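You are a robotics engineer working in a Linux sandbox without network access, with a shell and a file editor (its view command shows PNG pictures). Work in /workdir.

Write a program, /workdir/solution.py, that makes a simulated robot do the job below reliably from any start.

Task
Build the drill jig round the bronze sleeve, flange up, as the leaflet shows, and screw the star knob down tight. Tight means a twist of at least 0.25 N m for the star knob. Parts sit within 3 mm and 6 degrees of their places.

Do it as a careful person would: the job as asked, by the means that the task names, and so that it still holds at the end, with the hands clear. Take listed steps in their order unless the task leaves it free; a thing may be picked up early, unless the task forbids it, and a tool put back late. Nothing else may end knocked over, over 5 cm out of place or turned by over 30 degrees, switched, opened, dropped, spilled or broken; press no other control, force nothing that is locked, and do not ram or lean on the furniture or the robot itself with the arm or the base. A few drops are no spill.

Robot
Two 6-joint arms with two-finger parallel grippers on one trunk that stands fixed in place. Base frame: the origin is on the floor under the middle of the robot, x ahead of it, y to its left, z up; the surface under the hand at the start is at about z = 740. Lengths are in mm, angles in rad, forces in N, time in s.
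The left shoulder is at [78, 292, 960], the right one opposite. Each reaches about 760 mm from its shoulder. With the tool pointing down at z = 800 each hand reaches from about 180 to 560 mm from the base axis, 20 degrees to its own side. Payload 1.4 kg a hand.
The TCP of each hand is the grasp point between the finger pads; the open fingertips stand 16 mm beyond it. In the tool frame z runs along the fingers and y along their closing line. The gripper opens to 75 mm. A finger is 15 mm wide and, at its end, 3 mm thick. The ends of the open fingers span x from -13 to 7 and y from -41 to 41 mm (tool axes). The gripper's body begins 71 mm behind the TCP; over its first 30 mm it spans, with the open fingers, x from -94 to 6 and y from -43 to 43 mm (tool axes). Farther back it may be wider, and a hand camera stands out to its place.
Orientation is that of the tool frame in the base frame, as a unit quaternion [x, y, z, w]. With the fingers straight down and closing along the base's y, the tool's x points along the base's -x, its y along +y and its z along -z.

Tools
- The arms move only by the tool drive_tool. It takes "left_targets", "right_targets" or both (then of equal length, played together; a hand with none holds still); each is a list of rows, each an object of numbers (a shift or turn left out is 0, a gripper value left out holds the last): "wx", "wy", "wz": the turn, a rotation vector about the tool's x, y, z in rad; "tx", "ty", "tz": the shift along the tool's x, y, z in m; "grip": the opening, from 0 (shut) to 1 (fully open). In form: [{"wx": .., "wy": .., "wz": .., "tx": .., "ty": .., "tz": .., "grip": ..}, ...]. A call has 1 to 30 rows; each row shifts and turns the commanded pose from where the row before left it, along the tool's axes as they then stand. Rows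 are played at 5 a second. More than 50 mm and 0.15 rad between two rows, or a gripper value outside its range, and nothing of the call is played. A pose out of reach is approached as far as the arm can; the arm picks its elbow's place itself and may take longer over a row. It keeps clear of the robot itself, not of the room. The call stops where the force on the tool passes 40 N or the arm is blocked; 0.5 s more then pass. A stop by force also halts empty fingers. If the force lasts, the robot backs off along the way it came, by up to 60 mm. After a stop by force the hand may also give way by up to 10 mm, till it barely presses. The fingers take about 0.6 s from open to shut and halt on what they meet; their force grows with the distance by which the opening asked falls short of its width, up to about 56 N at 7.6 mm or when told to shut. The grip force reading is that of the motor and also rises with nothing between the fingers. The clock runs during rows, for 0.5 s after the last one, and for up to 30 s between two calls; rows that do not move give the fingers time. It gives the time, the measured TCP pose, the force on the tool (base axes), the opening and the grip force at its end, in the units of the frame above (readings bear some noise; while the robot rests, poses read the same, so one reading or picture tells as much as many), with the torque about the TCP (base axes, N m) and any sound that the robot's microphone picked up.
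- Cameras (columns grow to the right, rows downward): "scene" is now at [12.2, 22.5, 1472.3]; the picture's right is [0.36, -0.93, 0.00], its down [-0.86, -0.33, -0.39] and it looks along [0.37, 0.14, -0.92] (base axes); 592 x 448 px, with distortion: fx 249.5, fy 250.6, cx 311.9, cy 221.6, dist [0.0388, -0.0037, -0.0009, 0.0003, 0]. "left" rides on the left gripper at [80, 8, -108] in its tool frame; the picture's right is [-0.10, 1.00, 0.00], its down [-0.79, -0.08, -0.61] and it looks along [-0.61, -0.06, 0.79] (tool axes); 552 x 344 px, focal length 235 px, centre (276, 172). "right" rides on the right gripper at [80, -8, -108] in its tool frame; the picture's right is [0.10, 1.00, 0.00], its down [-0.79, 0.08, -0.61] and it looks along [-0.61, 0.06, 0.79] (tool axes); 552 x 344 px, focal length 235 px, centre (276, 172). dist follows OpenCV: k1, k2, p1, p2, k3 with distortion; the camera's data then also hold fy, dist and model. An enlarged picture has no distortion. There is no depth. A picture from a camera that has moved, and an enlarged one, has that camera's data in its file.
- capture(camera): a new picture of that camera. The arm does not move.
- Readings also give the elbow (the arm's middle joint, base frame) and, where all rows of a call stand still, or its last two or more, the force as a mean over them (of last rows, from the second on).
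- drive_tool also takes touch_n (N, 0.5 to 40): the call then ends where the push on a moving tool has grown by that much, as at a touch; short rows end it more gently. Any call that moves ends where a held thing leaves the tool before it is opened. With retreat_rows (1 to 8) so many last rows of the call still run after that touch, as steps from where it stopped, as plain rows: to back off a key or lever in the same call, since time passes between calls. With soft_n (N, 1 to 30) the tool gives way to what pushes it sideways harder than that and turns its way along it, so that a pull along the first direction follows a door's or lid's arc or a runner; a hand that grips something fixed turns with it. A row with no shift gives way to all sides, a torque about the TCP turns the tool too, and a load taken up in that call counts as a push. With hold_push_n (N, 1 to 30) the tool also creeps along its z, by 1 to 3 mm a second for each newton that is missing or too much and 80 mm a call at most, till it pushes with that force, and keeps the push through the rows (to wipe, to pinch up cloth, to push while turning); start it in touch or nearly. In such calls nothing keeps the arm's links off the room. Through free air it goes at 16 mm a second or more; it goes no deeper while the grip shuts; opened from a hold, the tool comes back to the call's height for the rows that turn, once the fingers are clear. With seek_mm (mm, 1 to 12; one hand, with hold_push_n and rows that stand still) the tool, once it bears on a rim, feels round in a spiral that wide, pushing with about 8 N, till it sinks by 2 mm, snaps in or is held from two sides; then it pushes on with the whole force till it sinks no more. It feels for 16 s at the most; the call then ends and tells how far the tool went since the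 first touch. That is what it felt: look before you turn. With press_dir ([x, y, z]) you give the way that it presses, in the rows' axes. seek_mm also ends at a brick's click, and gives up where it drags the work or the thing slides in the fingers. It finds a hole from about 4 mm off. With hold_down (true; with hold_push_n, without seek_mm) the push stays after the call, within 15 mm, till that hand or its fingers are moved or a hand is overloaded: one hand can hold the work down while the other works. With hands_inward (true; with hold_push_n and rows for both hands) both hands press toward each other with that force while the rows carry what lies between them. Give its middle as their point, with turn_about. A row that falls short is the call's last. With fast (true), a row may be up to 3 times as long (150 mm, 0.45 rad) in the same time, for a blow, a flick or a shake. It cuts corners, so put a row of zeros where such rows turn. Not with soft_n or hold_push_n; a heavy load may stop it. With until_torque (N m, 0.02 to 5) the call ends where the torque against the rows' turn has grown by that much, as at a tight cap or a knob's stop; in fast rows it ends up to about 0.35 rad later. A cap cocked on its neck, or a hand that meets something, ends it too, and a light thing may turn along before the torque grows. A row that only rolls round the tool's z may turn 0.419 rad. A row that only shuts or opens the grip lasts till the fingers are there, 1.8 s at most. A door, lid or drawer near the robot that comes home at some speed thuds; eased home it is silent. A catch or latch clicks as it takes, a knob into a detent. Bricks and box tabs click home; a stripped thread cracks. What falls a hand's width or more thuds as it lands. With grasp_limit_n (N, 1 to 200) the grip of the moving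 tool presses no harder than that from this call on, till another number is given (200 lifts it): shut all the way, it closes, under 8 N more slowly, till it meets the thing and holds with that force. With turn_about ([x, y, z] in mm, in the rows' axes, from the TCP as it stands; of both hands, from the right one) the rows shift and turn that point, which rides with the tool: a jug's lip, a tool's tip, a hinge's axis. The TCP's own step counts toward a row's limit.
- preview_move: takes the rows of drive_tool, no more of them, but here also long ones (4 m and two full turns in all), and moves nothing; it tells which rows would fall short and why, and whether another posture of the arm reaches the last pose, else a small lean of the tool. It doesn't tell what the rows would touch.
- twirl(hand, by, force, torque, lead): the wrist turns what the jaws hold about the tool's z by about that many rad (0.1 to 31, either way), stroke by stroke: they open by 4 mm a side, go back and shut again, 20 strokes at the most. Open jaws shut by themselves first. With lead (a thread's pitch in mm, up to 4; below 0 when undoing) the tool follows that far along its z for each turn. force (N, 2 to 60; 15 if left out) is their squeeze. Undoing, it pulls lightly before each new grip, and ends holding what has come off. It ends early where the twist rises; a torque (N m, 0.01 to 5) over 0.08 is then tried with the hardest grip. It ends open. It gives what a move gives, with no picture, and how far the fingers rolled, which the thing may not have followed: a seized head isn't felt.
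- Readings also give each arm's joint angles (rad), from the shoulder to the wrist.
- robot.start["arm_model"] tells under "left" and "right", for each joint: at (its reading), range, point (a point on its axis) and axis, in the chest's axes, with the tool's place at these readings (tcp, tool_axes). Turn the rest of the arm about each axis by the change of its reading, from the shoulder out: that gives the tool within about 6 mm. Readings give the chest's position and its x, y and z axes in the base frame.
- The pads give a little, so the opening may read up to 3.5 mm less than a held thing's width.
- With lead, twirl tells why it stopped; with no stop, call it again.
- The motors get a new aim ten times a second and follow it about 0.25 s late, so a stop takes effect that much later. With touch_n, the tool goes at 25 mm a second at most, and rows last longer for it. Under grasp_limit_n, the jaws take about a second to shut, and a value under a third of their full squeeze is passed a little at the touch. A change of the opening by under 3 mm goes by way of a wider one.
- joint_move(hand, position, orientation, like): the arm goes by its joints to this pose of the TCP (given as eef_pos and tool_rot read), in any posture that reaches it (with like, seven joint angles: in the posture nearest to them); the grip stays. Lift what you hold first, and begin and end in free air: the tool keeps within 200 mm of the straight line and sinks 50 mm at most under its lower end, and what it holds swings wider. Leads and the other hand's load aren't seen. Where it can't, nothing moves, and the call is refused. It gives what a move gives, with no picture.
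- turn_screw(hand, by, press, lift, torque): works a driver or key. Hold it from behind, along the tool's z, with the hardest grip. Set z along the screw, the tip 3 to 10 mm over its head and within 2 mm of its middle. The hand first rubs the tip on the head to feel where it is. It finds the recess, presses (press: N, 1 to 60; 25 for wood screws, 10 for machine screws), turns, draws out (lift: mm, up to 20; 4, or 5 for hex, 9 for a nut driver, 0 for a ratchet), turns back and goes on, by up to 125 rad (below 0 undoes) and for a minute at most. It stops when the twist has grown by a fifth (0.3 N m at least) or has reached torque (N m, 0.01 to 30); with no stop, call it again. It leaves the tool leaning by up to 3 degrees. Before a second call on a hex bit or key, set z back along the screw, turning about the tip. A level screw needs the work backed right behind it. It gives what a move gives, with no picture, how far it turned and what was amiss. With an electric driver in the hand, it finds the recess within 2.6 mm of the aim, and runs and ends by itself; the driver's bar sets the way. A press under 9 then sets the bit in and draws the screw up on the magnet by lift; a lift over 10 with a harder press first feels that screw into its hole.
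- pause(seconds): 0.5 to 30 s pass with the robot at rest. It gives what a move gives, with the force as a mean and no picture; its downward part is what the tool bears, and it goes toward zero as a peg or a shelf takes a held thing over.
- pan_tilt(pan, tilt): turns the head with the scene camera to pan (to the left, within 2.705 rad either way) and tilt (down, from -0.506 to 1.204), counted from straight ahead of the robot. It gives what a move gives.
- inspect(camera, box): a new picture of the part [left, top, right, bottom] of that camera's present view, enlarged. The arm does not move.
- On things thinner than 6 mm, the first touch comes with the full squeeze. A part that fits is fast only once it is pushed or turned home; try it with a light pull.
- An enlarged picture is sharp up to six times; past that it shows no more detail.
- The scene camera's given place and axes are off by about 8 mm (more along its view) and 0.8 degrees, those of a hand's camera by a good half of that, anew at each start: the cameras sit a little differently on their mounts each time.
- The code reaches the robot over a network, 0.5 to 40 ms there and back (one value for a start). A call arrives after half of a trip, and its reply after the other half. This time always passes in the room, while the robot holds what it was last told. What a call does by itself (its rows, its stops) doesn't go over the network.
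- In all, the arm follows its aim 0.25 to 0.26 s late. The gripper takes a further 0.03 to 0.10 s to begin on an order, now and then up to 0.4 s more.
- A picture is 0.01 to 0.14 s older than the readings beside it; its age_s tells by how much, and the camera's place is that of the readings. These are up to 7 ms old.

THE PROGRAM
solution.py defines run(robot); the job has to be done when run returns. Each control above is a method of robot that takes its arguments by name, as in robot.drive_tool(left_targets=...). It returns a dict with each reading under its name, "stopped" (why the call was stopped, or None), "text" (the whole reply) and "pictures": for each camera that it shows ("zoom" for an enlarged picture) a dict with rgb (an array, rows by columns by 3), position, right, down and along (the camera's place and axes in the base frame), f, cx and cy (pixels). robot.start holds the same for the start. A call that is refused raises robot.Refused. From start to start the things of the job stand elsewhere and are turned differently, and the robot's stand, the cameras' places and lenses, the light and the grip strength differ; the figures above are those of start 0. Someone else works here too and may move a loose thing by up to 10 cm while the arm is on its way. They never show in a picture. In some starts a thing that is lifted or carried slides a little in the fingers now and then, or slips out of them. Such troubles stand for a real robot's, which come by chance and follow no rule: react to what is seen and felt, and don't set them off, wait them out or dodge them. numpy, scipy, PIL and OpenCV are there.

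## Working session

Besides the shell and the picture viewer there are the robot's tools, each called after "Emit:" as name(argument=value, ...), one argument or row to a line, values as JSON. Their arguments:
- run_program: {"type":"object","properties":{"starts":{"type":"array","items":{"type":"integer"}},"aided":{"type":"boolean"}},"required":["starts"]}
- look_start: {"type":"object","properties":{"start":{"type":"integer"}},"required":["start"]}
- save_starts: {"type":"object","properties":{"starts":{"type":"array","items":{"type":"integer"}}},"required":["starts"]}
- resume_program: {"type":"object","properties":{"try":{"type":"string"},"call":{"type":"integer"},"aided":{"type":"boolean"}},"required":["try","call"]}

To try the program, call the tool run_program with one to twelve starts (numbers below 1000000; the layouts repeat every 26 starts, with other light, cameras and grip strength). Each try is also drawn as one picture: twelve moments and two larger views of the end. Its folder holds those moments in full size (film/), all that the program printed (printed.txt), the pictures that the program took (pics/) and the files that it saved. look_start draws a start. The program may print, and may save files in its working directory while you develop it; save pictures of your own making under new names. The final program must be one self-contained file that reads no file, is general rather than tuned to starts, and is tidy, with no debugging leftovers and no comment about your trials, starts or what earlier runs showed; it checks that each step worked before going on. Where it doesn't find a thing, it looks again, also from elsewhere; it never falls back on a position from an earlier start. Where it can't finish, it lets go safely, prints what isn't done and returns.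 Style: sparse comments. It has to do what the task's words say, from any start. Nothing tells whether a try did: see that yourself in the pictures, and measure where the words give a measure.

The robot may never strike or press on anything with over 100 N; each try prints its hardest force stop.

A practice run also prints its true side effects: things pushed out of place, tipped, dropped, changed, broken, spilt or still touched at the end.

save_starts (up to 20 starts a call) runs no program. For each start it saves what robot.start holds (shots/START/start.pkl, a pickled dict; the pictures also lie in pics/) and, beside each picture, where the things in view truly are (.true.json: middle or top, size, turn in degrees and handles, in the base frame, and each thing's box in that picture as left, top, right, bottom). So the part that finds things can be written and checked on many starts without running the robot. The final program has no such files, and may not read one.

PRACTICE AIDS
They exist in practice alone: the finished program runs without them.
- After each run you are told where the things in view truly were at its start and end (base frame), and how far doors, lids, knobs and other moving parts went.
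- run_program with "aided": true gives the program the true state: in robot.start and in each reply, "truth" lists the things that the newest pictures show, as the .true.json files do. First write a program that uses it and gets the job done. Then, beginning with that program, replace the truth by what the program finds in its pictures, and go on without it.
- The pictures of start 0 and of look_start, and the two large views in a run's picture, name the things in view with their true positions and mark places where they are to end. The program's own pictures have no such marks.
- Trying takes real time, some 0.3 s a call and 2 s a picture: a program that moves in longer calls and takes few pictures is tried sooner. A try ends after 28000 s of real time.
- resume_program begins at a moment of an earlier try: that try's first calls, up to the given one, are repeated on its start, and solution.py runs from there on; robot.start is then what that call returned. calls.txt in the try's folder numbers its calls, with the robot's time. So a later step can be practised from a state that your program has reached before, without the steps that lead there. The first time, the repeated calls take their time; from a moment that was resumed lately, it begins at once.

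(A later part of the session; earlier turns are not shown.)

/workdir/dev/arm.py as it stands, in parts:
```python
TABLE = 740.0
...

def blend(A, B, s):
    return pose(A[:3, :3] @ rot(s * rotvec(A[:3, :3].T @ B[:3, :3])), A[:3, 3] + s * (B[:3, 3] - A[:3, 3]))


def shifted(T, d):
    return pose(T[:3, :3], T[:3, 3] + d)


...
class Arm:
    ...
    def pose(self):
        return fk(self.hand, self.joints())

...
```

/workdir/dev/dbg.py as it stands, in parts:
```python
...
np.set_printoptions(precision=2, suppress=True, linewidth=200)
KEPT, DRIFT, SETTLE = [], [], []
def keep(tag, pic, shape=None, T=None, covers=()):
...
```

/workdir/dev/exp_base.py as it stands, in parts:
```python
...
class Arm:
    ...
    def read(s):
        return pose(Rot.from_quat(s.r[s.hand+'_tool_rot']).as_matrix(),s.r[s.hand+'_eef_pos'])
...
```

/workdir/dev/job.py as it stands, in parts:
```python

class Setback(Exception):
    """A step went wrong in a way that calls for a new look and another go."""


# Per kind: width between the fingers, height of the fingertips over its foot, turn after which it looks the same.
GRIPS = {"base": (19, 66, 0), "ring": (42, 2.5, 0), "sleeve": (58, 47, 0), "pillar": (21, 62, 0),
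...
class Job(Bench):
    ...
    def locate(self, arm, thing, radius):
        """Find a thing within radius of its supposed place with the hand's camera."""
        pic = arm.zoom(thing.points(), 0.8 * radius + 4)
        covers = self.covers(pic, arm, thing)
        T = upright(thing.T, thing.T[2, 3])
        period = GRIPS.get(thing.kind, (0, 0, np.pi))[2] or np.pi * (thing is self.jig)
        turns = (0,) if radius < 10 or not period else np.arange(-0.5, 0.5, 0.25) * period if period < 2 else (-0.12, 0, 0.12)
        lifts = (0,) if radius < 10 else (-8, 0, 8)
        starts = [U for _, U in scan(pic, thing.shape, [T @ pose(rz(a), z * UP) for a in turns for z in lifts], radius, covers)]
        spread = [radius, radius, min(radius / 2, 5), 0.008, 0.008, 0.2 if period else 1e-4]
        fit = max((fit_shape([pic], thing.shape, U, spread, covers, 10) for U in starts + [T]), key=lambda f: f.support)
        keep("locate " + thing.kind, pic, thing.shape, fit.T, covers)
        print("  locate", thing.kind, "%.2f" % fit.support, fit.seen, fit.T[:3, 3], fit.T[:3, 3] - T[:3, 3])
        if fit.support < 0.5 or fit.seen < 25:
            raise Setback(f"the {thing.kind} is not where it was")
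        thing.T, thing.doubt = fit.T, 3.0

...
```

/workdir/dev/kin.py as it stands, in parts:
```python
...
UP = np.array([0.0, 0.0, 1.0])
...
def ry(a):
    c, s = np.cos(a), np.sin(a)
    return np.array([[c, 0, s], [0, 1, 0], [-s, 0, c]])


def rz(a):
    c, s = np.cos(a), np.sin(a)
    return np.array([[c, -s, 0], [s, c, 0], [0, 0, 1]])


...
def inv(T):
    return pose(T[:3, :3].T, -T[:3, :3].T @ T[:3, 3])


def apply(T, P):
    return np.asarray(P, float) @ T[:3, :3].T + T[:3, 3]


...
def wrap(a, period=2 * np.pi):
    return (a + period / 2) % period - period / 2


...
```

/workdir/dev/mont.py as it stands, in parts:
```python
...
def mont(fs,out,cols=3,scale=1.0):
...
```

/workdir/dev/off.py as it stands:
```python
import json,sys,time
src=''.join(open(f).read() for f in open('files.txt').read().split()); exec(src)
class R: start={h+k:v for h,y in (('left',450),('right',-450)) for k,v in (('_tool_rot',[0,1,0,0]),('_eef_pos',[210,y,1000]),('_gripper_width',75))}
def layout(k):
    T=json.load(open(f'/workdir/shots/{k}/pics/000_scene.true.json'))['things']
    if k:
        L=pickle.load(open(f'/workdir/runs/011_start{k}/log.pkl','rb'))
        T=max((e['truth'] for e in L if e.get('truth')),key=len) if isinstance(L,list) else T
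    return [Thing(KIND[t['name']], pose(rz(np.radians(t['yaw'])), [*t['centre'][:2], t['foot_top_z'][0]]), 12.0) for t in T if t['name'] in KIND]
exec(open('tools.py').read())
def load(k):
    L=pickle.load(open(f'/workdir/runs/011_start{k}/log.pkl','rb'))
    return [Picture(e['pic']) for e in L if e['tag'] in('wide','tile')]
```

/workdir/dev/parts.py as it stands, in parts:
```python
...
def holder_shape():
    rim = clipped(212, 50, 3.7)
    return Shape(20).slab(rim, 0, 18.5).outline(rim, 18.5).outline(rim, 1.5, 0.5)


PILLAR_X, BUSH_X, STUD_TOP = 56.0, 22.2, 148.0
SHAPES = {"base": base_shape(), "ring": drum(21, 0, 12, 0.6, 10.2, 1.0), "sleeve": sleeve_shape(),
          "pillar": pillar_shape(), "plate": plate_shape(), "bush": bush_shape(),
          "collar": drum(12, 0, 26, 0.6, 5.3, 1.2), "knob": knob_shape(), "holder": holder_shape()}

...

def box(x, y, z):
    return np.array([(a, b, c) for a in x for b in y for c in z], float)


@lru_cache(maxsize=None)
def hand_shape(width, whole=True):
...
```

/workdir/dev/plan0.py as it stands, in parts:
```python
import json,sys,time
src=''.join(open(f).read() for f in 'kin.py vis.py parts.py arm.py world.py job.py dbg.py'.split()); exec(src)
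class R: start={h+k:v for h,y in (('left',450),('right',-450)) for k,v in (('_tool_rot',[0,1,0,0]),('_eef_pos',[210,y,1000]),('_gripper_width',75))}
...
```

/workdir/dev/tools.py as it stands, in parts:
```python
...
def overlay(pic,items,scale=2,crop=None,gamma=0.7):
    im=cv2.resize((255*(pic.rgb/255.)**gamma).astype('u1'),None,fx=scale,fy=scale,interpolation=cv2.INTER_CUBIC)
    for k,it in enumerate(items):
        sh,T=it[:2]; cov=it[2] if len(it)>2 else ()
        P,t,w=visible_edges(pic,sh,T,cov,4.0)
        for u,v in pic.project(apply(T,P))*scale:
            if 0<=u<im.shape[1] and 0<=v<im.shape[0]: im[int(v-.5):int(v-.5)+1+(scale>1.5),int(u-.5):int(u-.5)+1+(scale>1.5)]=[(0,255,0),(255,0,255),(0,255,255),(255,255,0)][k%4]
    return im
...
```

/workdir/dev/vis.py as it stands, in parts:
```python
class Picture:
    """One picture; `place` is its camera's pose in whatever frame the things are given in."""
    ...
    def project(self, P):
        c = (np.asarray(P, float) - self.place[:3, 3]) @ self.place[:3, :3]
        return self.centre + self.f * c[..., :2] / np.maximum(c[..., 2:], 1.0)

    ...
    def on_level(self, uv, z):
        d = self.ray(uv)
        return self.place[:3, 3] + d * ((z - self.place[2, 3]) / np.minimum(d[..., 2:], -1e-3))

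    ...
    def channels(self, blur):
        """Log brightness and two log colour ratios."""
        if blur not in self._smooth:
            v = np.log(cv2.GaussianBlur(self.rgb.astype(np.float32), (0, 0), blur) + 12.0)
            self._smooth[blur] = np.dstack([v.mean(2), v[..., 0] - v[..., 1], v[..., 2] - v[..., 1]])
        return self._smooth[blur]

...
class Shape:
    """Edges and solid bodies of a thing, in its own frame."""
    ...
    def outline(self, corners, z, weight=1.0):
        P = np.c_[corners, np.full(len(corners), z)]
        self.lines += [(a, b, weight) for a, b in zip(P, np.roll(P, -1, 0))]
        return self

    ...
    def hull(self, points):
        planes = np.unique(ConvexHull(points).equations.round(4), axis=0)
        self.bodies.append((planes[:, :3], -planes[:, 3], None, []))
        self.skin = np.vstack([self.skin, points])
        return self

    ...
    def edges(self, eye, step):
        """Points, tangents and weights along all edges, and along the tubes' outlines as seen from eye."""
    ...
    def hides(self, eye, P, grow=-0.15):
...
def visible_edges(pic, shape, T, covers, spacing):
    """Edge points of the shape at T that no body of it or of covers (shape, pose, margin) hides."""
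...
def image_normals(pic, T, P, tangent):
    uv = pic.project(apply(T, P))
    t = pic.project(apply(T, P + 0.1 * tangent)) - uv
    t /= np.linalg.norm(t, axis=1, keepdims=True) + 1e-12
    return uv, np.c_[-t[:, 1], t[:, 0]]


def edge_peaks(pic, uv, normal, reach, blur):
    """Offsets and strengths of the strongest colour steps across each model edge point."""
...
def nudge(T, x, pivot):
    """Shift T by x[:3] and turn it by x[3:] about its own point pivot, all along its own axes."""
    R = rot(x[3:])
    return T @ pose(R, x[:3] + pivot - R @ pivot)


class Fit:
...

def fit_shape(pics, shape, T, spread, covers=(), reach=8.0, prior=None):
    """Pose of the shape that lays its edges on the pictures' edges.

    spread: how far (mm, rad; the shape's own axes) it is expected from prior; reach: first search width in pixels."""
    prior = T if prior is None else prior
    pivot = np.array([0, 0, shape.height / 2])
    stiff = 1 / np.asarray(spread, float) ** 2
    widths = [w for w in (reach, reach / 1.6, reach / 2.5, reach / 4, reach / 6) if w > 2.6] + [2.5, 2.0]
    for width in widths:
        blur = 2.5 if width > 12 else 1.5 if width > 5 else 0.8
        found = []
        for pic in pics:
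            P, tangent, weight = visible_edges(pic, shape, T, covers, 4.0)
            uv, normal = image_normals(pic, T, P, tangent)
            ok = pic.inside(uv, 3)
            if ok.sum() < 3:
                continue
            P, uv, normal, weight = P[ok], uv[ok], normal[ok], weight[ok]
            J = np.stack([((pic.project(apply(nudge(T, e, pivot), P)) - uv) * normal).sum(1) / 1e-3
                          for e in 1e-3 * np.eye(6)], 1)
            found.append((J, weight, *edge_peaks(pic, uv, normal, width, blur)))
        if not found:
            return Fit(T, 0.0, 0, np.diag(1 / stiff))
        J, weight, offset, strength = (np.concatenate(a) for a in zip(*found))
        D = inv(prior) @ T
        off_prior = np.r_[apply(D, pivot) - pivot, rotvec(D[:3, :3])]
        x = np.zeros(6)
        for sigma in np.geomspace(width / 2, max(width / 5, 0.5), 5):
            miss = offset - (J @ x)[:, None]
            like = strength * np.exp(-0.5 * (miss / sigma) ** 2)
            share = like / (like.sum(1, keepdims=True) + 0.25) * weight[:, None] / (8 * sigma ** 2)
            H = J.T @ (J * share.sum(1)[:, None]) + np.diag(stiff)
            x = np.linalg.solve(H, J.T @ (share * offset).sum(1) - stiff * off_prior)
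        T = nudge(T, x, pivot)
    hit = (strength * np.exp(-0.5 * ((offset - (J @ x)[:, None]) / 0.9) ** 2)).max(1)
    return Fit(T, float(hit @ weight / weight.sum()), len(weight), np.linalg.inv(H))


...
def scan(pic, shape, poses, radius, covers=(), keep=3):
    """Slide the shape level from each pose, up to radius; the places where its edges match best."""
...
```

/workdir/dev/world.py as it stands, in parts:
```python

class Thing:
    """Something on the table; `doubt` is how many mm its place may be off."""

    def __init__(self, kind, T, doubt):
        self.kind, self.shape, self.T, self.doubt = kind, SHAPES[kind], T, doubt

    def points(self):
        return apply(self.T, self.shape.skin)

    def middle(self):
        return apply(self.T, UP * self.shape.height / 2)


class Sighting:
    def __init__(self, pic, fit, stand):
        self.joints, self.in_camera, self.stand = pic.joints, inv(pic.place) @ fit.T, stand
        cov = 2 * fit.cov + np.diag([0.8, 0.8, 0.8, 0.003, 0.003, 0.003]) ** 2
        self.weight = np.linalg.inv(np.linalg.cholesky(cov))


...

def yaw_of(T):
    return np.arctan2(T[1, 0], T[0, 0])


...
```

```bash
cd /workdir/dev; python3 - <<'E'
s=open('vis.py').read()
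s=s.replace('''def fit_shape(pics, shape, T, spread, covers=(), reach=8.0, prior=None):
    """Pose of the shape that lays its edges on the pictures' edges.

    spread: how far (mm, rad; the shape's own axes) it is expected from prior; reach: first search width in pixels."""
    prior = T if prior is None else prior
    pivot = np.array([0, 0, shape.height / 2])
    stiff = 1 / np.asarray(spread, float) ** 2
''','''def fit_shape(pic, shape, T, spread, covers=(), reach=8.0, prior=None, axes=np.eye(3)):
    """Pose of the shape that lays its edges on the picture's edges, searching reach pixels wide.

    spread: how far (mm, rad) it is expected from prior along and about axes."""
    prior = T if prior is None else prior
    pivot = np.array([0, 0, shape.height / 2])
    A = np.kron(np.eye(2), axes.T @ T[:3, :3]) / np.asarray(spread, float)[:, None]
    stiff = A.T @ A
''')
old=s[s.index('        found = []\n'):s.index('        D = inv(prior) @ T')]
s=s.replace(old,'''        P, tangent, weight = visible_edges(pic, shape, T, covers, 4.0)
        uv, normal = image_normals(pic, T, P, tangent)
        ok = pic.inside(uv, 3)
        if ok.sum() < 3:
            return Fit(T, 0.0, 0, None)
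        P, uv, normal, weight = P[ok], uv[ok], normal[ok], weight[ok]
        J = np.stack([((pic.project(apply(nudge(T, e, pivot), P)) - uv) * normal).sum(1) / 1e-3
                      for e in 1e-3 * np.eye(6)], 1)
        offset, strength = edge_peaks(pic, uv, normal, width, blur)
''')
s=s.replace("+ np.diag(stiff)\n","+ stiff\n").replace("- stiff * off_prior)","- stiff @ off_prior)")
s+='''

def search(pic, shape, poses, radius, spread, covers=(), reach=8.0, keep=3):
    """The best fit from the first pose and from the best places within radius of all."""
    starts = poses[:1] + [T for _, T in scan(pic, shape, poses, radius, covers, keep)]
    return max((fit_shape(pic, shape, T, spread, covers, reach) for T in starts), key=lambda f: f.support)
'''
open('vis.py','w').write(s)
for f in ('arm.py','world.py','job.py'):
    s=open(f).read(); s=s.replace('fit_shape([pic],','fit_shape(pic,'); open(f,'w').write(s)
s=open('parts.py').read()
s=s.replace('''PILLAR_X, BUSH_X, STUD_TOP =''','''def leaflet_shape():
    face = np.array([[0, -210, 0], [0, 210, 0], [142, 210, 261], [142, -210, 261]], float)
    s = Shape(120).hull(np.vstack([face + [0.5, 0, 0], box([200], (-210, 210), [0])]))
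    s.lines = [(a, b, 1.0) for a, b in zip(face, np.roll(face, -1, 0))]
    s.skin = np.array([(k * 14.2, y, k * 26.1) for k in np.arange(0, 10.1, 0.5) for y in range(-210, 211, 14)])
    return s


def box(x, y, z):
    return np.array([(a, b, c) for a in x for b in y for c in z], float)


PILLAR_X, BUSH_X, STUD_TOP =''')
s=s.replace('''def box(x, y, z):
    return np.array([(a, b, c) for a in x for b in y for c in z], float)


@lru''','@lru')
s=s.replace('"holder": holder_shape()}','"holder": holder_shape(),\n          "leaflet": leaflet_shape()}')
open('parts.py','w').write(s)
s=open('world.py').read()
thing=s[s.index('class Thing:'):s.index('class Sighting:')]
tail=s[s.index('def yaw_of(T)'):]
s=s.replace(thing,'').replace(tail,'').rstrip()+'\n'
open('world.py','w').write(s)
open('see.py','w').write('''

# Log brightness and log colour ratios (red, blue to green), all relative to the wooden table.
TINTS = {"wood": (0, 0, 0), "shade": (-0.6, 0, 0.03), "green": (-0.3, -0.34, 0.18), "black": (-0.9, -0.19, 0.35),
         "bronze": (-0.4, 0.21, -0.23), "gold": (-0.45, 0.04, -0.55), "blue": (-0.33, -0.6, 0.85),
         "steel": (-0.15, -0.18, 0.3), "red": (-0.55, 0.85, 0.19), "white": (0.18, -0.14, 0.2)}
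# Per kind: its tints, the thinnest and the least of them that counts (mm, square mm), the tilts it can lie at.
LOOKS = {"base": (["green"], 9, 2500, ()), "holder": (["white", "steel"], 25, 4000, ()),
         "plate": (["blue"], 5, 2000, ()), "sleeve": (["bronze", "gold"], 9, 900, (1.33, np.pi)),
         "knob": (["red"], 5, 300, (1.0, 1.57, np.pi)), "ring": (["black"], 4, 250, (1.57,)),
         "pillar": (["steel", "white"], 3, 400, (1.57,)), "collar": (["steel", "white", "black"], 2, 120, (1.57,)),
         "bush": (["gold"], 2, 40, (1.57, np.pi))}
SCENE_DOUBT = 14.0


'''+tail+'''

'''+thing.replace('def __init__(self, kind, T, doubt):\n        self.kind, self.shape, self.T, self.doubt = kind, SHAPES[kind], T, doubt','def __init__(self, kind, T, shape=None):\n        self.kind, self.shape, self.T, self.doubt = kind, shape or SHAPES[kind], T, SCENE_DOUBT').rstrip()+'''

    def standing(self):
        return self.T[2, 2] > 0.95


def resting(shape, xy, yaw, tilt=0.0, level=TABLE):
    """The shape lying on the level with its middle over xy."""
    R = rz(yaw) @ ry(tilt) @ rz(np.pi / 6 * bool(tilt))
    return pose(R, np.r_[xy - R[:2, 2] * shape.height / 2, level - (shape.skin @ R[2]).min() * bool(tilt)])


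def identify(pic, kind, shape, xy, yaws, radius, covers, level=TABLE, lift=0.01, any_way=True):
    """The best fit of a thing that stands or lies near xy."""
    spread = [radius, radius, lift, 0.008, 0.008, 0.2 if len(yaws) > 1 else 1e-4]
    levels = [level] if lift < 3 else [level, level - 2 * lift, level + 2 * lift]
    best = search(pic, shape, [resting(shape, xy, a, 0, z) for z in levels for a in yaws], radius, spread, covers)
    bar = best.support + 0.04
    for tilt in LOOKS[kind][3] if any_way and best.support < 0.72 else ():
        turns = yaws if tilt == np.pi else np.arange(0, 6.2, np.pi / 10)
        poses = [resting(shape, xy, a, tilt, level) for a in turns]
        fit = search(pic, shape, poses, min(radius, 20), spread[:3] + [0.03, 0.03, 0.2], covers)
        if fit.support > bar:
            best, bar = fit, fit.support
    return best


class Plan:
    """Pictures taken from one place, merged into a view straight down and sorted by tint."""

    def __init__(self, pics, low=(130, -700), high=(900, 780), scale=0.8):
        eye, self.scale = pics[0].place[:3, 3], scale
        cols, rows = (np.subtract(high, low)[::-1] / scale).astype(int)
        self.pic = Picture({"rgb": np.zeros((rows, cols, 3), np.uint8), "f": (eye[2] - TABLE) / scale,
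                            "cx": (high[1] - eye[1]) / scale, "cy": (high[0] - eye[0]) / scale,
                            "right": [0, -1, 0], "down": [-1, 0, 0], "along": -UP, "position": eye})
        self.ground = self.pic.on_level(np.dstack(np.meshgrid(np.arange(cols), np.arange(rows))) + 0.5, TABLE)
        for pic in pics:
            uv = pic.project(self.ground)
            inside = pic.inside(uv, 2)
            self.pic.rgb[inside] = cv2.remap(pic.rgb, (uv - 0.5).astype(np.float32), None, cv2.INTER_LINEAR)[inside]
        c = self.pic.channels(0.8)
        woody = c[(np.abs(c[..., 1] - 0.14) < 0.16) & (np.abs(c[..., 2] + 0.3) < 0.17)]
        c = c - (np.median(woody, 0) if len(woody) else 0)
        self.tint = np.argmin([np.square(c - np.float32(t)) @ np.float32([0.04, 1, 1]) for t in TINTS.values()], 0)

    def mask(self, *tints):
        return np.isin(self.tint, [list(TINTS).index(t) for t in tints])

    def blobs(self, mask, thinnest, least):
        """Table points of each large patch of the mask, the largest first."""
        disc = cv2.getStructuringElement(cv2.MORPH_ELLIPSE, (int(thinnest / self.scale) | 1,) * 2)
        mask = cv2.morphologyEx(mask.astype(np.uint8), cv2.MORPH_CLOSE, np.ones((3, 3), np.uint8))
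        _, index, stats, _ = cv2.connectedComponentsWithStats(cv2.morphologyEx(mask, cv2.MORPH_OPEN, disc))
        order = [k for k in np.argsort(-stats[:, 4]) if k and stats[k, 4] * self.scale ** 2 > least]
        return [self.ground[index == k] for k in order[:8]]

    def table(self):
        """The table's outline."""
        patches = self.blobs(self.mask("wood", "shade"), 9, 30000)
        if not patches:
            raise Setback("the table is not seen")
        return cv2.convexHull(np.vstack(patches)[::7, :2].astype(np.float32))

    def free(self, table, things):
        """Where the picture shows the table top and none of the things."""
        mask = np.zeros(self.tint.shape, np.uint8)
        cv2.fillConvexPoly(mask, self.pic.project(np.c_[table[:, 0], np.full(len(table), TABLE)]).astype(np.int32), 1)
        mask = (cv2.erode(mask, np.ones((7, 7), np.uint8)) > 0) & self.pic.rgb.any(2)
        for thing in things:
            self.strike(mask, thing)
        return mask

    def strike(self, mask, thing):
        uv = self.pic.project(thing.points())
        (u0, v0), (u1, v1) = np.maximum([uv.min(0) - 12, uv.max(0) + 12], 0).astype(int)
        back, part = inv(thing.T), mask[v0:v1, u0:u1]
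        part[part] = ~thing.shape.hides(apply(back, self.pic.place[:3, 3]), apply(back, self.ground[v0:v1, u0:u1][part]), 2.5)

    def leaflet(self, table):
        """The stand with the leaflet, from the foot of the one large patch that is no wood."""
        shape = SHAPES["leaflet"]
        for patch in self.blobs(self.free(table, []) & ~self.mask("wood", "shade"), 60, 30000):
            if np.ptp(patch[:, 1]) > 350 and patch[:, 0].min() > 450:
                foot = patch[patch[:, 0] < patch[:, 0].min() + 90].mean(0) - [45, 0, 0]
                poses = [pose(rz(a), foot) for a in np.arange(-0.4, 0.41, 0.04)]
                return [Thing("leaflet", search(self.pic, shape, poses, 110, [30, 30, 0.01, 1e-4, 1e-4, 0.1], reach=14).T)]
        return []

    def things(self, table, known, wanted, jig_shape, covers=()):
        """The wanted things (a list of kinds) that the picture shows beside the known ones."""
        free, found = self.free(table, known), []
        for kind, (tints, thinnest, least, _) in LOOKS.items():
            shape = jig_shape if kind == "base" else SHAPES[kind]
            hiding = [(t.shape, t.T, 1.0) for t in known + found] + list(covers)
            fits = []
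            for holder in [t for t in known + found if t.kind == "holder" and kind == "pillar" and kind in wanted]:
                fits += [search(self.pic, shape, [holder.T @ pose(p=[x, 0, 6])], 4, [3, 3, 0.01, 0.01, 0.01, 1e-4], hiding, 4, 1)
                         for x in (-84, -28, 28, 84)]
            if sum(f.support > 0.5 for f in fits) < wanted.count(kind):
                fits += [self.fit_patch(kind, shape, patch, hiding) for patch in self.blobs(free & self.mask(*tints), thinnest, least)
                         if len(patch) * self.scale ** 2 < 30 * least]
            for fit in sorted(fits, key=lambda f: -f.support):
                thing = Thing(kind, fit.T, shape)
                apart = all(np.linalg.norm(thing.middle() - t.middle()) > 15 for t in found)
                LOG.append((kind, round(fit.support, 2), fit.seen, fit.T[:3, 3].round(), round(fit.T[2, 2], 1)))
                if fit.support > 0.42 and fit.seen > 15 and apart and [t.kind for t in found].count(kind) < wanted.count(kind):
                    found.append(thing)
                    self.strike(free, thing)
        return found

    def fit_patch(self, kind, shape, patch, hiding):
        centre, (a, b), angle = cv2.minAreaRect(patch[:, :2].astype(np.float32))
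        yaw = np.radians(angle + 90 * (a < b))
        height = 15 if kind == "base" else 10 if kind == "pillar" else 0.6 * shape.height
        xy = self.pic.on_level(self.pic.project(np.r_[centre, TABLE]), TABLE + height)[:2]
        yaws = {"knob": np.arange(0, 1, 0.26), "plate": yaw + np.array([0, -0.1, 0.1]), "holder": yaw + np.array([0, -0.1, 0.1]),
                "base": yaw + np.array([0, -0.15, 0.15, -0.3, 0.3])}.get(kind, [0.0])
        if kind == "base" and len(shape.bodies) > len(SHAPES["base"].bodies):
            yaws = np.arange(0, 6.28, 0.13)
        return identify(self.pic, kind, shape, xy, yaws, 45 if kind in ("base", "holder") else 16, hiding)
''')
s=open('job.py').read()
sb=s[s.index('class Setback'):s.index('# Per kind: width')]
s=s.replace(sb,''); open('job.py','w').write(s)
s=open('arm.py').read()
s=s.replace('def blend(A, B, s):',sb+'def blend(A, B, s):'); open('arm.py','w').write(s)
s=open('dbg.py').read()
s=s.replace('KEPT, DRIFT, SETTLE = [], [], []','KEPT, DRIFT, SETTLE, LOG = [], [], [], []').replace("t['foot_top_z'][0]]), 12.0)","t['foot_top_z'][0]]))"); open('dbg.py','w').write(s)
s=open('off.py').read().replace("t['foot_top_z'][0]]), 12.0)","t['foot_top_z'][0]]))"); open('off.py','w').write(s)
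E
echo kin.py vis.py parts.py arm.py see.py world.py job.py dbg.py > files.txt
cat > sv1.py <<'E'
exec(open('off.py').read())
ims=[]
for k in map(int,sys.argv[1:]):
    t0=time.time(); LOG.clear()
    p=Plan(load(k)); t1=time.time(); tab=p.table(); lf=p.leaflet(tab); t2=time.time()
    th=p.things(tab,lf,['base','holder','plate','sleeve','knob','ring','pillar','pillar','collar','bush','bush'],SHAPES['base'])
    tr=layout(k); out=[]
    for t in tr:
        c=[u for u in th if u.kind==t.kind]
        u=min(c,key=lambda u:np.linalg.norm(u.T[:2,3]-t.T[:2,3])) if c else None
        out.append('%s %s'%(t.kind,'MISSING' if u is None else '%d,%d%s'%(*(u.T[:2,3]-t.T[:2,3]),'' if u.standing() else ' LYING')+(' y%d'%np.degrees(wrap(yaw_of(u.T)-yaw_of(t.T),np.pi/(3 if t.kind=='knob' else 1))) if t.kind in('base','plate','holder','knob') else '')))
    print(k,'%.1f %.1f %.1f s'%(t1-t0,t2-t1,time.time()-t2),len(lf),'; '.join(out)); print('    ',' '.join('%s:%.2f%s'%(l[0][:3],l[1],'' if l[4]>.9 else '(%.1f)'%l[4]) for l in LOG))
    ims.append(overlay(p.pic,[(t.shape,t.T) for t in lf+th],1))
mont(ims[:4],'/workdir/pics/a.png',2,0.5)
E
python3 sv1.py 2 5 11 9 & python3 sv1.py 1 3 4 6 > o2.txt; wait; cat o2.txt
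```

```text
2 4.2 5.0 7.9 s 1 base -7,7 y0; ring 0,6; sleeve -1,6; pillar -7,5; bush -8,6; pillar -8,6; bush -6,4; plate -3,5 y0; collar -4,4; knob -3,5 y0; holder -7,8 y0
     bas:0.65 hol:0.80 pla:0.80 sle:0.76 kno:0.82 rin:0.78 rin:0.60(0.0) pil:0.65 pil:0.63 pil:0.08 pil:0.07 col:0.75 col:0.63(-0.0) bus:0.71 bus:0.70
5 4.2 4.1 5.8 s 1 base 0,-10 y0; ring -1,-10; sleeve 0,-9; pillar 2,-10; bush 0,-8; pillar 2,-11; bush 0,-9; plate -1,-8 y0; collar 0,-10; knob -1,-8 y-1; holder 1,-14 y0
     bas:0.71 hol:0.71 hol:0.33 pla:0.73 sle:0.74 kno:0.87 rin:0.70 pil:0.70 pil:0.67 pil:0.06 pil:0.06 col:0.73 bus:0.73 bus:0.69
11 3.8 4.2 5.7 s 1 base 3,-2 y0; ring 7,-3; sleeve 7,-8; pillar 0,-3; bush 4,0; pillar 0,-3; bush 1,0; plate 5,-7 y0; collar 5,-4; knob 2,0 y0
     bas:0.64 hol:0.76 pla:0.74 sle:0.64 kno:0.79 rin:0.73 rin:0.48(0.0) pil:0.72 pil:0.68 pil:0.15 pil:0.15 col:0.73 col:0.47(0.0) bus:0.73 bus:0.72
9 2.7 3.5 8.4 s 1 base -18,-11 y1; ring -21,-14; sleeve -22,-8; pillar -23,-4; bush -17,-4; pillar -23,-2; bush -29,1; plate -31,-16 y0; collar -18,-3; knob -17,-1 y1; holder -20,-5 y0
     bas:0.50 hol:0.62 hol:0.39 pla:0.50 sle:0.47 kno:0.67 rin:0.55 rin:0.36(-0.0) rin:0.30(0.0) pil:0.59 pil:0.55 pil:0.08 pil:0.07 col:0.69 bus:0.67 bus:0.60
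1 4.6 5.4 4.6 s 1 base -9,2 y0; ring -9,3; sleeve -8,4; pillar -6,0; bush -8,0; pillar -6,-1; bush -7,0; plate -7,1 y0; collar -8,1; knob -8,1 y0; holder -6,-2 y0
     bas:0.70 hol:0.76 pla:0.80 sle:0.80 kno:0.92 rin:0.84 pil:0.73 pil:0.71 pil:0.08 pil:0.05 col:0.75 bus:0.79 bus:0.76
3 4.8 4.7 8.9 s 1 base 11,3 y0; ring 5,3; sleeve 9,9; pillar 14,1; bush 13,4; pillar 14,0; bush 11,1; plate 5,8 y1; collar 10,6; knob 9,0 y0; holder 14,2 y0
     bas:0.65 hol:0.66 pla:0.75 sle:0.71 kno:0.86 rin:0.82 rin:0.47(-0.0) rin:0.36(0.0) pil:0.76 pil:0.68 pil:0.07 pil:0.07 col:0.78 col:0.77(-0.0) col:0.45(0.0) col:0.45(-0.0) bus:0.75 bus:0.73
4 3.3 4.8 5.1 s 1 base -9,-9 y0; ring -7,-9; sleeve -6,-12; pillar -13,-7; bush -8,-5; pillar -13,-6; bush -7,-9; plate -7,-10 y0; collar -6,-6; knob -8,-7 y0; holder -11,-7 y0
     bas:0.60 hol:0.75 pla:0.71 sle:0.68 kno:0.80 rin:0.73 pil:0.73 pil:0.72 pil:0.09 pil:0.07 col:0.78 col:0.57(0.0) bus:0.77 bus:0.70
6 3.2 3.3 5.5 s 1 base -3,-11 y0; ring -1,-9; sleeve -2,-12; pillar -5,-9; bush -1,-8; pillar -4,-8; bush -1,-9; plate -5,-18 y0; collar -2,-9; knob -2,-10 y0
     bas:0.60 hol:0.83 pla:0.58 sle:0.65 kno:0.84 rin:0.77 pil:0.71 pil:0.68 pil:0.06 pil:0.05 col:0.73 col:0.43(-0.0) col:0.42(-0.0) bus:0.77 bus:0.70
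```

```bash
cd /workdir/dev; python3 - <<'E'
s=open('see.py').read()
old=s[s.index('def identify('):s.index('class Plan:')]
s=s.replace(old,'''def identify(pic, kind, shape, xy, yaws, radius, covers, levels=(TABLE,), any_way=True):
    """The best fit of a thing that stands or lies near xy."""
    spread = [radius, radius, 6, 0.01, 0.01, 0.2 if len(yaws) > 1 else 1e-4]
    best = search(pic, shape, [resting(shape, xy, a, 0, z) for z in levels for a in yaws], radius, spread, covers)
    bar = best.support + 0.04
    for tilt in LOOKS[kind][3] if any_way and best.support < 0.72 else ():
        turns = yaws if tilt == np.pi else np.arange(0, 6.2, np.pi / 10)
        poses = [resting(shape, xy, a, tilt, levels[0]) for a in turns]
        fit = search(pic, shape, poses, min(radius, 20), spread[:3] + [0.03, 0.03, 0.2], covers)
        if fit.support > bar:
            best, bar = fit, fit.support
    return best


''')
old=s[s.index('    def strike(self'):s.index('    def leaflet(self')]
s=s.replace(old,'''    def silhouette(self, thing, margin):
        mask, uv, back = np.zeros(self.tint.shape, bool), self.pic.project(thing.points()), inv(thing.T)
        (u0, v0), (u1, v1) = np.maximum([uv.min(0) - 12, uv.max(0) + 12], 0).astype(int)
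        ground = self.ground[v0:v1, u0:u1]
        hidden = thing.shape.hides(apply(back, self.pic.place[:3, 3]), apply(back, ground.reshape(-1, 3)), margin)
        mask[v0:v1, u0:u1] = hidden.reshape(ground.shape[:2])
        return mask

''')
s=s.replace("            self.strike(mask, thing)\n","            mask &= ~self.silhouette(thing, 2.5)\n")
old=s[s.index('            for fit in sorted(fits'):s.index('    def fit_patch')]
s=s.replace(old,'''            for fit in sorted(fits, key=lambda f: -f.support):
                thing = Thing(kind, fit.T, shape)
                own = self.silhouette(thing, -1.0)
                tinted = (own & self.mask(*tints)).sum() / (own.sum() + 1)
                LOG.append((kind, round(fit.support, 2), fit.seen, fit.T[:3, 3].round(), round(fit.T[2, 2], 1), tinted))
                if (fit.support > 0.42 and fit.seen > 15 and tinted > 0.3 and [t.kind for t in found].count(kind) < wanted.count(kind)
                        and all(np.linalg.norm(thing.middle() - t.middle()) > 15 for t in found)):
                    free &= ~self.silhouette(thing, 2.5)
                    found.append(thing)
        for thing in found:
            low = thing.points()[:, 2].min() - 6 * (thing.kind == "pillar" and thing.standing())
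            thing.T = shifted(thing.T, (thing.T[:3, 3] - self.pic.place[:3, 3]) * (TABLE - low) / (low - self.pic.place[2, 3]))
        return found

''')
s=s.replace("[3, 3, 0.01, 0.01, 0.01, 1e-4]","[3, 3, 2, 0.015, 0.015, 1e-4]")
open('see.py','w').write(s)
s=open('sv1.py').read()
s=s.replace("'%s:%.2f%s'%(l[0][:3],l[1],","'%s:%.2f/%.2f%s'%(l[0][:3],l[1],l[5],")
open('sv1.py','w').write(s)
E
python3 sv1.py 7 8 10 12 1 4 > o2.txt & python3 sv1.py 2 3 9 11 5 6 ; wait; cat o2.txt
```

```text
2 3.2 3.7 5.0 s 1 base -7,8 y0; ring 1,7; sleeve -1,6; pillar -6,5; bush -8,6; pillar -6,6; bush -6,4; plate -2,5 y0; collar -4,4; knob -3,5 y0; holder -8,7 y0
     bas:0.79/0.93 hol:0.86/1.00 pla:0.81/0.99 sle:0.77/1.00 kno:0.84/0.99 rin:0.80/0.87 rin:0.60/0.86(0.0) pil:0.69/0.95 pil:0.67/0.78 pil:0.10/0.38 pil:0.09/0.43 col:0.76/0.60 col:0.64/0.86(-0.0) bus:0.73/0.98 bus:0.73/0.99
3 3.6 4.8 7.2 s 1 base 10,2 y0; ring 5,4; sleeve 9,9; pillar 14,1; bush 14,4; pillar 15,0; bush 11,1; plate 5,8 y1; collar 11,6; knob 9,0 y0; holder 14,0 y0
     bas:0.82/0.94 hol:0.85/1.00 pla:0.80/0.98 sle:0.76/1.00 kno:0.86/0.99 rin:0.83/0.86 rin:0.48/0.96(-0.0) rin:0.39/0.96(-0.0) pil:0.74/0.84 pil:0.68/0.97 pil:0.07/0.41 pil:0.05/0.40 col:0.79/0.58 col:0.76/1.00(-0.0) col:0.46/0.69(-0.0) col:0.45/0.99(-0.0) bus:0.76/1.00 bus:0.74/0.98
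9 2.8 3.8 11.8 s 1 base -19,-11 y0; ring MISSING; sleeve -23,-8; pillar -21,-5; bush -17,-4; pillar -21,-3; bush -29,1; plate MISSING; collar -18,-3; knob -17,-1 y0; holder -21,-3 y0
     bas:0.86/0.48 hol:0.84/1.00 hol:0.39/0.65 pla:0.78/0.00 sle:0.72/1.00 kno:0.83/1.00 rin:0.70/0.00 rin:0.36/1.00(-0.0) rin:0.30/1.00(-0.0) rin:0.23/0.13 pil:0.72/0.77 pil:0.68/0.90 pil:0.08/0.37 pil:0.05/0.42 col:0.71/0.65 col:0.52/0.62(0.0) col:0.38/0.12(0.0) col:0.27/0.97(0.0) bus:0.69/0.97 bus:0.61/0.98
11 3.1 4.3 6.8 s 1 base 4,-2 y0; ring 7,-3; sleeve 8,-7; pillar 3,-2; bush 4,0; pillar 3,-2; bush 1,0; plate 5,-7 y0; collar 5,-4; knob 2,0 y0
     bas:0.85/0.93 hol:0.84/1.00 pla:0.84/1.00 sle:0.77/1.00 kno:0.88/0.99 rin:0.82/1.00 rin:0.47/0.45(0.0) pil:0.76/0.86 pil:0.73/0.93 pil:0.17/0.50 pil:0.13/0.61 col:0.76/0.57 col:0.48/0.12(0.0) col:0.30/0.05(-0.0) col:0.25/0.91(-0.0) bus:0.74/1.00 bus:0.73/0.98
5 4.0 3.8 6.1 s 1 base 0,-11 y0; ring 0,-10; sleeve 0,-9; pillar 2,-11; bush 0,-8; pillar 2,-12; bush 0,-9; plate -1,-8 y0; collar 0,-9; knob -1,-8 y0; holder 1,-12 y0
     bas:0.81/0.89 hol:0.87/1.00 hol:0.33/0.83 pla:0.74/0.97 sle:0.74/1.00 kno:0.87/1.00 rin:0.78/0.94 pil:0.73/0.83 pil:0.72/0.92 pil:0.06/0.38 pil:0.04/0.43 col:0.73/0.65 bus:0.74/1.00 bus:0.70/1.00
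6 3.8 4.0 8.6 s 1 base -5,-12 y0; ring -1,-9; sleeve -2,-12; pillar -3,-10; bush -1,-8; pillar -2,-8; bush -1,-9; plate MISSING; collar -2,-9; knob -2,-10 y0
     bas:0.85/0.90 hol:0.86/1.00 pla:0.81/0.00 sle:0.77/1.00 kno:0.90/0.99 rin:0.79/0.92 pil:0.78/0.73 pil:0.74/0.82 pil:0.07/0.35 pil:0.05/0.37 col:0.74/0.65 col:0.43/0.51(-0.0) col:0.42/0.94(-0.0) col:0.31/0.01(-0.0) col:0.26/0.00 bus:0.79/0.98 bus:0.71/0.99
7 3.6 3.0 3.6 s 1 base -8,-3 y0; ring -6,-2; sleeve -8,-2; pillar -4,-2; bush -7,-1; pillar -3,-2; bush -3,-5; plate -11,-3 y1; collar -3,-3; knob -2,-4 y0; holder -3,-2 y0
     bas:0.85/0.91 hol:0.88/0.99 pla:0.84/0.98 sle:0.80/1.00 kno:0.90/1.00 rin:0.80/0.92 pil:0.83/0.73 pil:0.80/0.86 pil:0.06/0.34 pil:0.06/0.34 col:0.74/0.66 bus:0.78/0.98 bus:0.75/0.99
8 3.0 3.1 8.2 s 1 base 12,-2 y0; ring 17,1; sleeve 14,-1; pillar 11,-4; bush 10,-3; pillar 11,-4; bush 7,-2; plate 18,-2 y0; collar 14,-4; knob 12,-5 y-1; holder 10,-5 y-1
     bas:0.80/0.93 hol:0.86/1.00 pla:0.78/0.93 sle:0.72/1.00 kno:0.86/1.00 rin:0.80/0.84 rin:0.45/0.93(-0.0) rin:0.27/1.00(-0.0) pil:0.74/0.77 pil:0.67/0.90 pil:0.07/0.37 pil:0.06/0.38 col:0.77/0.56 col:0.61/0.98 col:0.41/1.00(0.0) bus:0.73/0.99 bus:0.71/0.98
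10 3.2 4.5 10.7 s 1 base -14,-4 y0; ring -15,-4; sleeve -8,-6; pillar -5,-2; bush -4,0; pillar -4,-2; bush -4,-4; plate -9,-3 y1; collar -5,-5; knob -7,0 y0; holder -4,-2 y0
     bas:0.83/0.89 hol:0.84/1.00 pla:0.77/0.99 sle:0.76/1.00 kno:0.87/1.00 rin:0.77/1.00 rin:0.61/1.00(-0.0) rin:0.22/0.00(-0.0) rin:0.20/0.00(-0.0) rin:0.18/0.00(-0.0) pil:0.76/0.94 pil:0.75/0.82 pil:0.07/0.41 pil:0.05/0.44 col:0.78/0.70 col:0.62/0.84(0.0) bus:0.70/0.98 bus:0.70/1.00
12 2.9 3.1 4.3 s 1 base -11,-8 y0; ring -9,-10; sleeve -10,-11; pillar -12,-6; bush -10,-6; pillar -12,-6; bush -10,-5; plate MISSING; collar -13,-9; knob -15,-6 y0; holder -13,-6 y0
     bas:0.87/0.94 hol:0.89/0.99 pla:0.84/0.00 sle:0.80/1.00 kno:0.87/0.99 rin:0.80/1.00 pil:0.81/0.72 pil:0.78/0.84 pil:0.05/0.42 pil:0.05/0.40 col:0.78/0.56 col:0.36/0.12(-0.0) bus:0.78/0.98 bus:0.76/0.98
1 3.6 4.2 4.5 s 1 base -9,2 y0; ring -8,3; sleeve -8,4; pillar -7,0; bush -8,0; pillar -6,-1; bush -7,0; plate -7,1 y0; collar -8,1; knob -8,1 y0; holder -7,-1 y0
     bas:0.82/0.94 hol:0.86/1.00 pla:0.83/0.99 sle:0.80/1.00 kno:0.92/1.00 rin:0.84/0.82 pil:0.73/0.77 pil:0.73/0.93 pil:0.09/0.37 pil:0.08/0.40 col:0.76/0.70 bus:0.80/1.00 bus:0.76/0.99
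4 4.8 4.3 5.8 s 1 base -11,-9 y0; ring -6,-9; sleeve -6,-11; pillar -10,-7; bush -8,-5; pillar -11,-6; bush -7,-9; plate -8,-10 y0; collar -5,-6; knob -8,-7 y0; holder -11,-6 y0
     bas:0.85/0.91 hol:0.83/1.00 pla:0.83/1.00 sle:0.78/1.00 kno:0.87/1.00 rin:0.80/1.00 pil:0.81/0.68 pil:0.78/0.86 pil:0.09/0.33 pil:0.05/0.37 col:0.79/0.64 col:0.57/0.54(0.0) col:0.25/0.95(-0.0) bus:0.77/0.98 bus:0.72/0.99
```

```bash
cd /workdir/dev; python3 - <<'E'
s=open('see.py').read()
old=s[s.index('            for fit in sorted(fits'):s.index('    def fit_patch')]
s=s.replace(old,'''            rated = sorted(((self.rate(thing, fit, tints), thing) for fit in fits for thing in [Thing(kind, fit.T, shape)]),
                           key=lambda r: -r[0])
            for score, thing in rated:
                apart = all(np.linalg.norm(thing.middle() - t.middle()) > 15 for t in found)
                if score > 0.5 and apart and [t.kind for t in found].count(kind) < wanted.count(kind):
                    free &= ~self.silhouette(thing, 2.5)
                    found.append(thing)
        return found

    def rate(self, thing, fit, tints):
        """Slide the thing along the line of sight on to the table; how well edges and tints bear it out."""
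        eye, low = self.pic.place[:3, 3], thing.points()[:, 2].min() - 6 * (thing.kind == "pillar" and thing.standing())
        thing.T = shifted(thing.T, (thing.T[:3, 3] - eye) * (TABLE - low) / (low - eye[2]))
        tinted, own, near = self.mask(*tints), self.silhouette(thing, -1.0), self.silhouette(thing, 7.0)
        band = near & ~self.silhouette(thing, 2.0)
        contrast = (tinted & own).sum() / (own.sum() + 1) - (tinted & band).sum() / (band.sum() + 1) * (not thing.standing())
        LOG.append((thing.kind, round(fit.support, 2), fit.seen, fit.T[:3, 3].round(), round(fit.T[2, 2], 1), contrast))
        return (fit.support - 0.1 * (not thing.standing())) * min(1, contrast / 0.45) * (fit.seen > 15)

''')
open('see.py','w').write(s)
s=open('sv1.py').read()
s=s.replace("'(%.1f)'%l[4]","'(%.1f %s)'%(l[4],l[3])").replace("for l in LOG","for l in LOG if l[1]>.4")
open('sv1.py','w').write(s)
E
python3 sv1.py 7 8 10 12 1 4 > o2.txt & python3 sv1.py 2 3 9 11 5 6 ; wait; cat o2.txt;  python3 sv1.py 3 2 10 8 >/dev/null
```

```text
2 4.3 4.6 6.5 s 1 base -7,8 y0; ring 1,7; sleeve -1,6; pillar -5,5; bush -8,6; pillar -6,6; bush -6,4; plate -2,5 y0; collar -4,4; knob -3,5 y0; holder -8,7 y0
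     bas:0.79/0.92 hol:0.86/0.99 pla:0.81/0.99 sle:0.77/1.00 kno:0.84/0.99 rin:0.80/0.80 rin:0.60/0.57(0.0 [326. 629. 761.]) pil:0.68/0.95 pil:0.65/0.78 col:0.76/0.60 col:0.64/0.29(-0.0 [338. 653. 751.]) bus:0.73/0.98 bus:0.73/0.99
3 4.0 4.6 6.6 s 1 base 10,2 y0; ring 5,4; sleeve 9,9; pillar 15,1; bush 14,4; pillar 15,0; bush 11,1; plate 5,8 y1; collar 11,6; knob 9,0 y0; holder 14,0 y0
     bas:0.82/0.94 hol:0.85/1.00 pla:0.80/0.99 sle:0.76/1.00 kno:0.86/0.99 rin:0.83/0.86 rin:0.48/0.53(-0.0 [280. 722. 760.]) pil:0.69/0.97 pil:0.76/0.83 col:0.76/0.30(-0.0 [777. -10. 752.]) col:0.46/0.19(-0.0 [298. 732. 752.]) col:0.79/0.58 col:0.45/0.50(-0.0 [402. 743. 752.]) bus:0.74/0.98 bus:0.76/1.00
9 3.4 4.4 11.3 s 1 base -19,-11 y0; ring -21,-15; sleeve -23,-8; pillar -22,-4; bush -17,-4; pillar -22,-3; bush -29,1; plate -28,-18 y0; collar -18,-3; knob -17,-1 y0; holder -21,-3 y0
     bas:0.86/0.90 hol:0.84/0.98 pla:0.78/0.90 sle:0.72/0.98 kno:0.83/1.00 rin:0.70/0.82 pil:0.60/0.90 pil:0.63/0.78 col:0.71/0.63 bus:0.61/0.98 bus:0.69/0.97
11 4.6 4.9 7.4 s 1 base 4,-2 y0; ring 7,-3; sleeve 8,-7; pillar 2,-3; bush 4,0; pillar 1,-2; bush 1,0; plate 5,-7 y0; collar 5,-4; knob 2,0 y0
     bas:0.85/0.91 hol:0.84/0.99 pla:0.84/0.98 sle:0.77/1.00 kno:0.88/0.99 rin:0.82/0.82 rin:0.47/0.15(0.0 [277. 744. 761.]) pil:0.71/0.93 pil:0.73/0.86 col:0.48/-0.13(0.0 [282. 718. 751.]) col:0.76/0.54 bus:0.74/1.00 bus:0.73/0.98
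5 3.9 4.1 6.9 s 1 base 0,-11 y0; ring 0,-10; sleeve 0,-9; pillar 2,-11; bush 0,-8; pillar 3,-12; bush 0,-9; plate -1,-8 y0; collar 0,-9; knob -1,-8 y0; holder 1,-12 y0
     bas:0.81/0.89 hol:0.87/1.00 pla:0.74/0.96 sle:0.74/1.00 kno:0.87/0.99 rin:0.78/0.77 pil:0.71/0.92 pil:0.73/0.83 col:0.73/0.65 bus:0.70/1.00 bus:0.74/1.00
6 3.8 4.4 7.9 s 1 base -5,-12 y0; ring -1,-9; sleeve -2,-12; pillar -3,-10; bush -1,-8; pillar -2,-8; bush -1,-9; plate -6,-17 y0; collar -2,-9; knob -2,-10 y0
     bas:0.85/0.89 hol:0.86/1.00 pla:0.81/0.97 sle:0.77/1.00 kno:0.90/0.99 rin:0.79/0.85 pil:0.73/0.82 pil:0.77/0.73 col:0.42/0.25(-0.0 [765. 133. 753.]) col:0.74/0.64 col:0.43/0.20(-0.0 [297. 715. 752.]) bus:0.71/0.99 bus:0.79/0.98
7 4.3 4.3 5.7 s 1 base -8,-3 y0; ring -6,-2; sleeve -8,-2; pillar -4,-2; bush -7,-1; pillar -3,-2; bush -3,-5; plate -11,-3 y1; collar -3,-3; knob -2,-4 y0; holder -3,-2 y0
     bas:0.85/0.91 hol:0.88/0.99 pla:0.84/0.90 sle:0.80/1.00 kno:0.90/1.00 rin:0.80/0.79 pil:0.81/0.86 pil:0.83/0.73 col:0.74/0.66 bus:0.75/0.99 bus:0.78/0.98
8 4.0 3.6 8.2 s 1 base 12,-2 y0; ring 17,1; sleeve 14,-1; pillar 12,-4; bush 10,-3; pillar 11,-4; bush 7,-2; plate 18,-2 y0; collar 14,-4; knob 12,-5 y-1; holder 10,-5 y-1
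     bas:0.80/0.94 hol:0.86/1.00 pla:0.78/0.94 sle:0.72/1.00 kno:0.86/1.00 rin:0.80/0.81 rin:0.45/0.86(-0.0 [380. 764. 761.]) pil:0.68/0.90 pil:0.75/0.77 col:0.41/0.31(0.0 [813. 489. 752.]) col:0.61/0.98 col:0.77/0.56 bus:0.73/0.99 bus:0.71/0.98
10 3.3 4.3 11.1 s 1 base -14,-4 y0; ring -15,-4; sleeve -8,-6; pillar -5,-2; bush -4,0; pillar -4,-2; bush -4,-4; plate -9,-3 y1; collar -5,-5; knob -7,0 y0; holder -4,-2 y0
     bas:0.83/0.87 hol:0.84/1.00 pla:0.77/0.97 sle:0.76/1.00 kno:0.87/1.00 rin:0.61/0.57(-0.0 [324. 643. 762.]) rin:0.77/0.76 pil:0.76/0.94 pil:0.75/0.82 col:0.62/0.49(0.0 [314. 651. 751.]) col:0.78/0.70 bus:0.70/0.99 bus:0.70/0.98
12 4.0 4.6 6.2 s 1 base -11,-8 y0; ring -9,-10; sleeve -10,-11; pillar -13,-6; bush -10,-6; pillar -13,-5; bush -10,-5; plate -13,-11 y0; collar -13,-9; knob -15,-6 y0; holder -13,-6 y0
     bas:0.87/0.92 hol:0.89/0.99 pla:0.84/0.93 sle:0.80/1.00 kno:0.87/0.99 rin:0.80/0.81 pil:0.76/0.84 pil:0.78/0.72 col:0.78/0.54 bus:0.76/0.98 bus:0.78/0.98
1 4.1 5.2 5.7 s 1 base -9,2 y0; ring -8,3; sleeve -8,4; pillar -6,0; bush -8,0; pillar -6,-1; bush -7,0; plate -7,1 y0; collar -8,1; knob -8,1 y0; holder -7,-1 y0
     bas:0.82/0.94 hol:0.86/1.00 pla:0.83/0.99 sle:0.80/1.00 kno:0.92/1.00 rin:0.84/0.82 pil:0.73/0.93 pil:0.75/0.76 col:0.76/0.70 bus:0.80/1.00 bus:0.76/0.99
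4 4.3 3.9 6.0 s 1 base -11,-9 y0; ring -6,-9; sleeve -6,-11; pillar -11,-7; bush -8,-5; pillar -12,-6; bush -7,-9; plate -8,-10 y0; collar -5,-6; knob -8,-7 y0; holder -11,-6 y0
     bas:0.85/0.91 hol:0.83/0.99 pla:0.83/0.97 sle:0.78/1.00 kno:0.87/0.99 rin:0.80/0.86 pil:0.76/0.87 pil:0.77/0.69 col:0.79/0.63 col:0.57/0.13(0.0 [315. 620. 751.]) bus:0.72/0.99 bus:0.77/0.97
```

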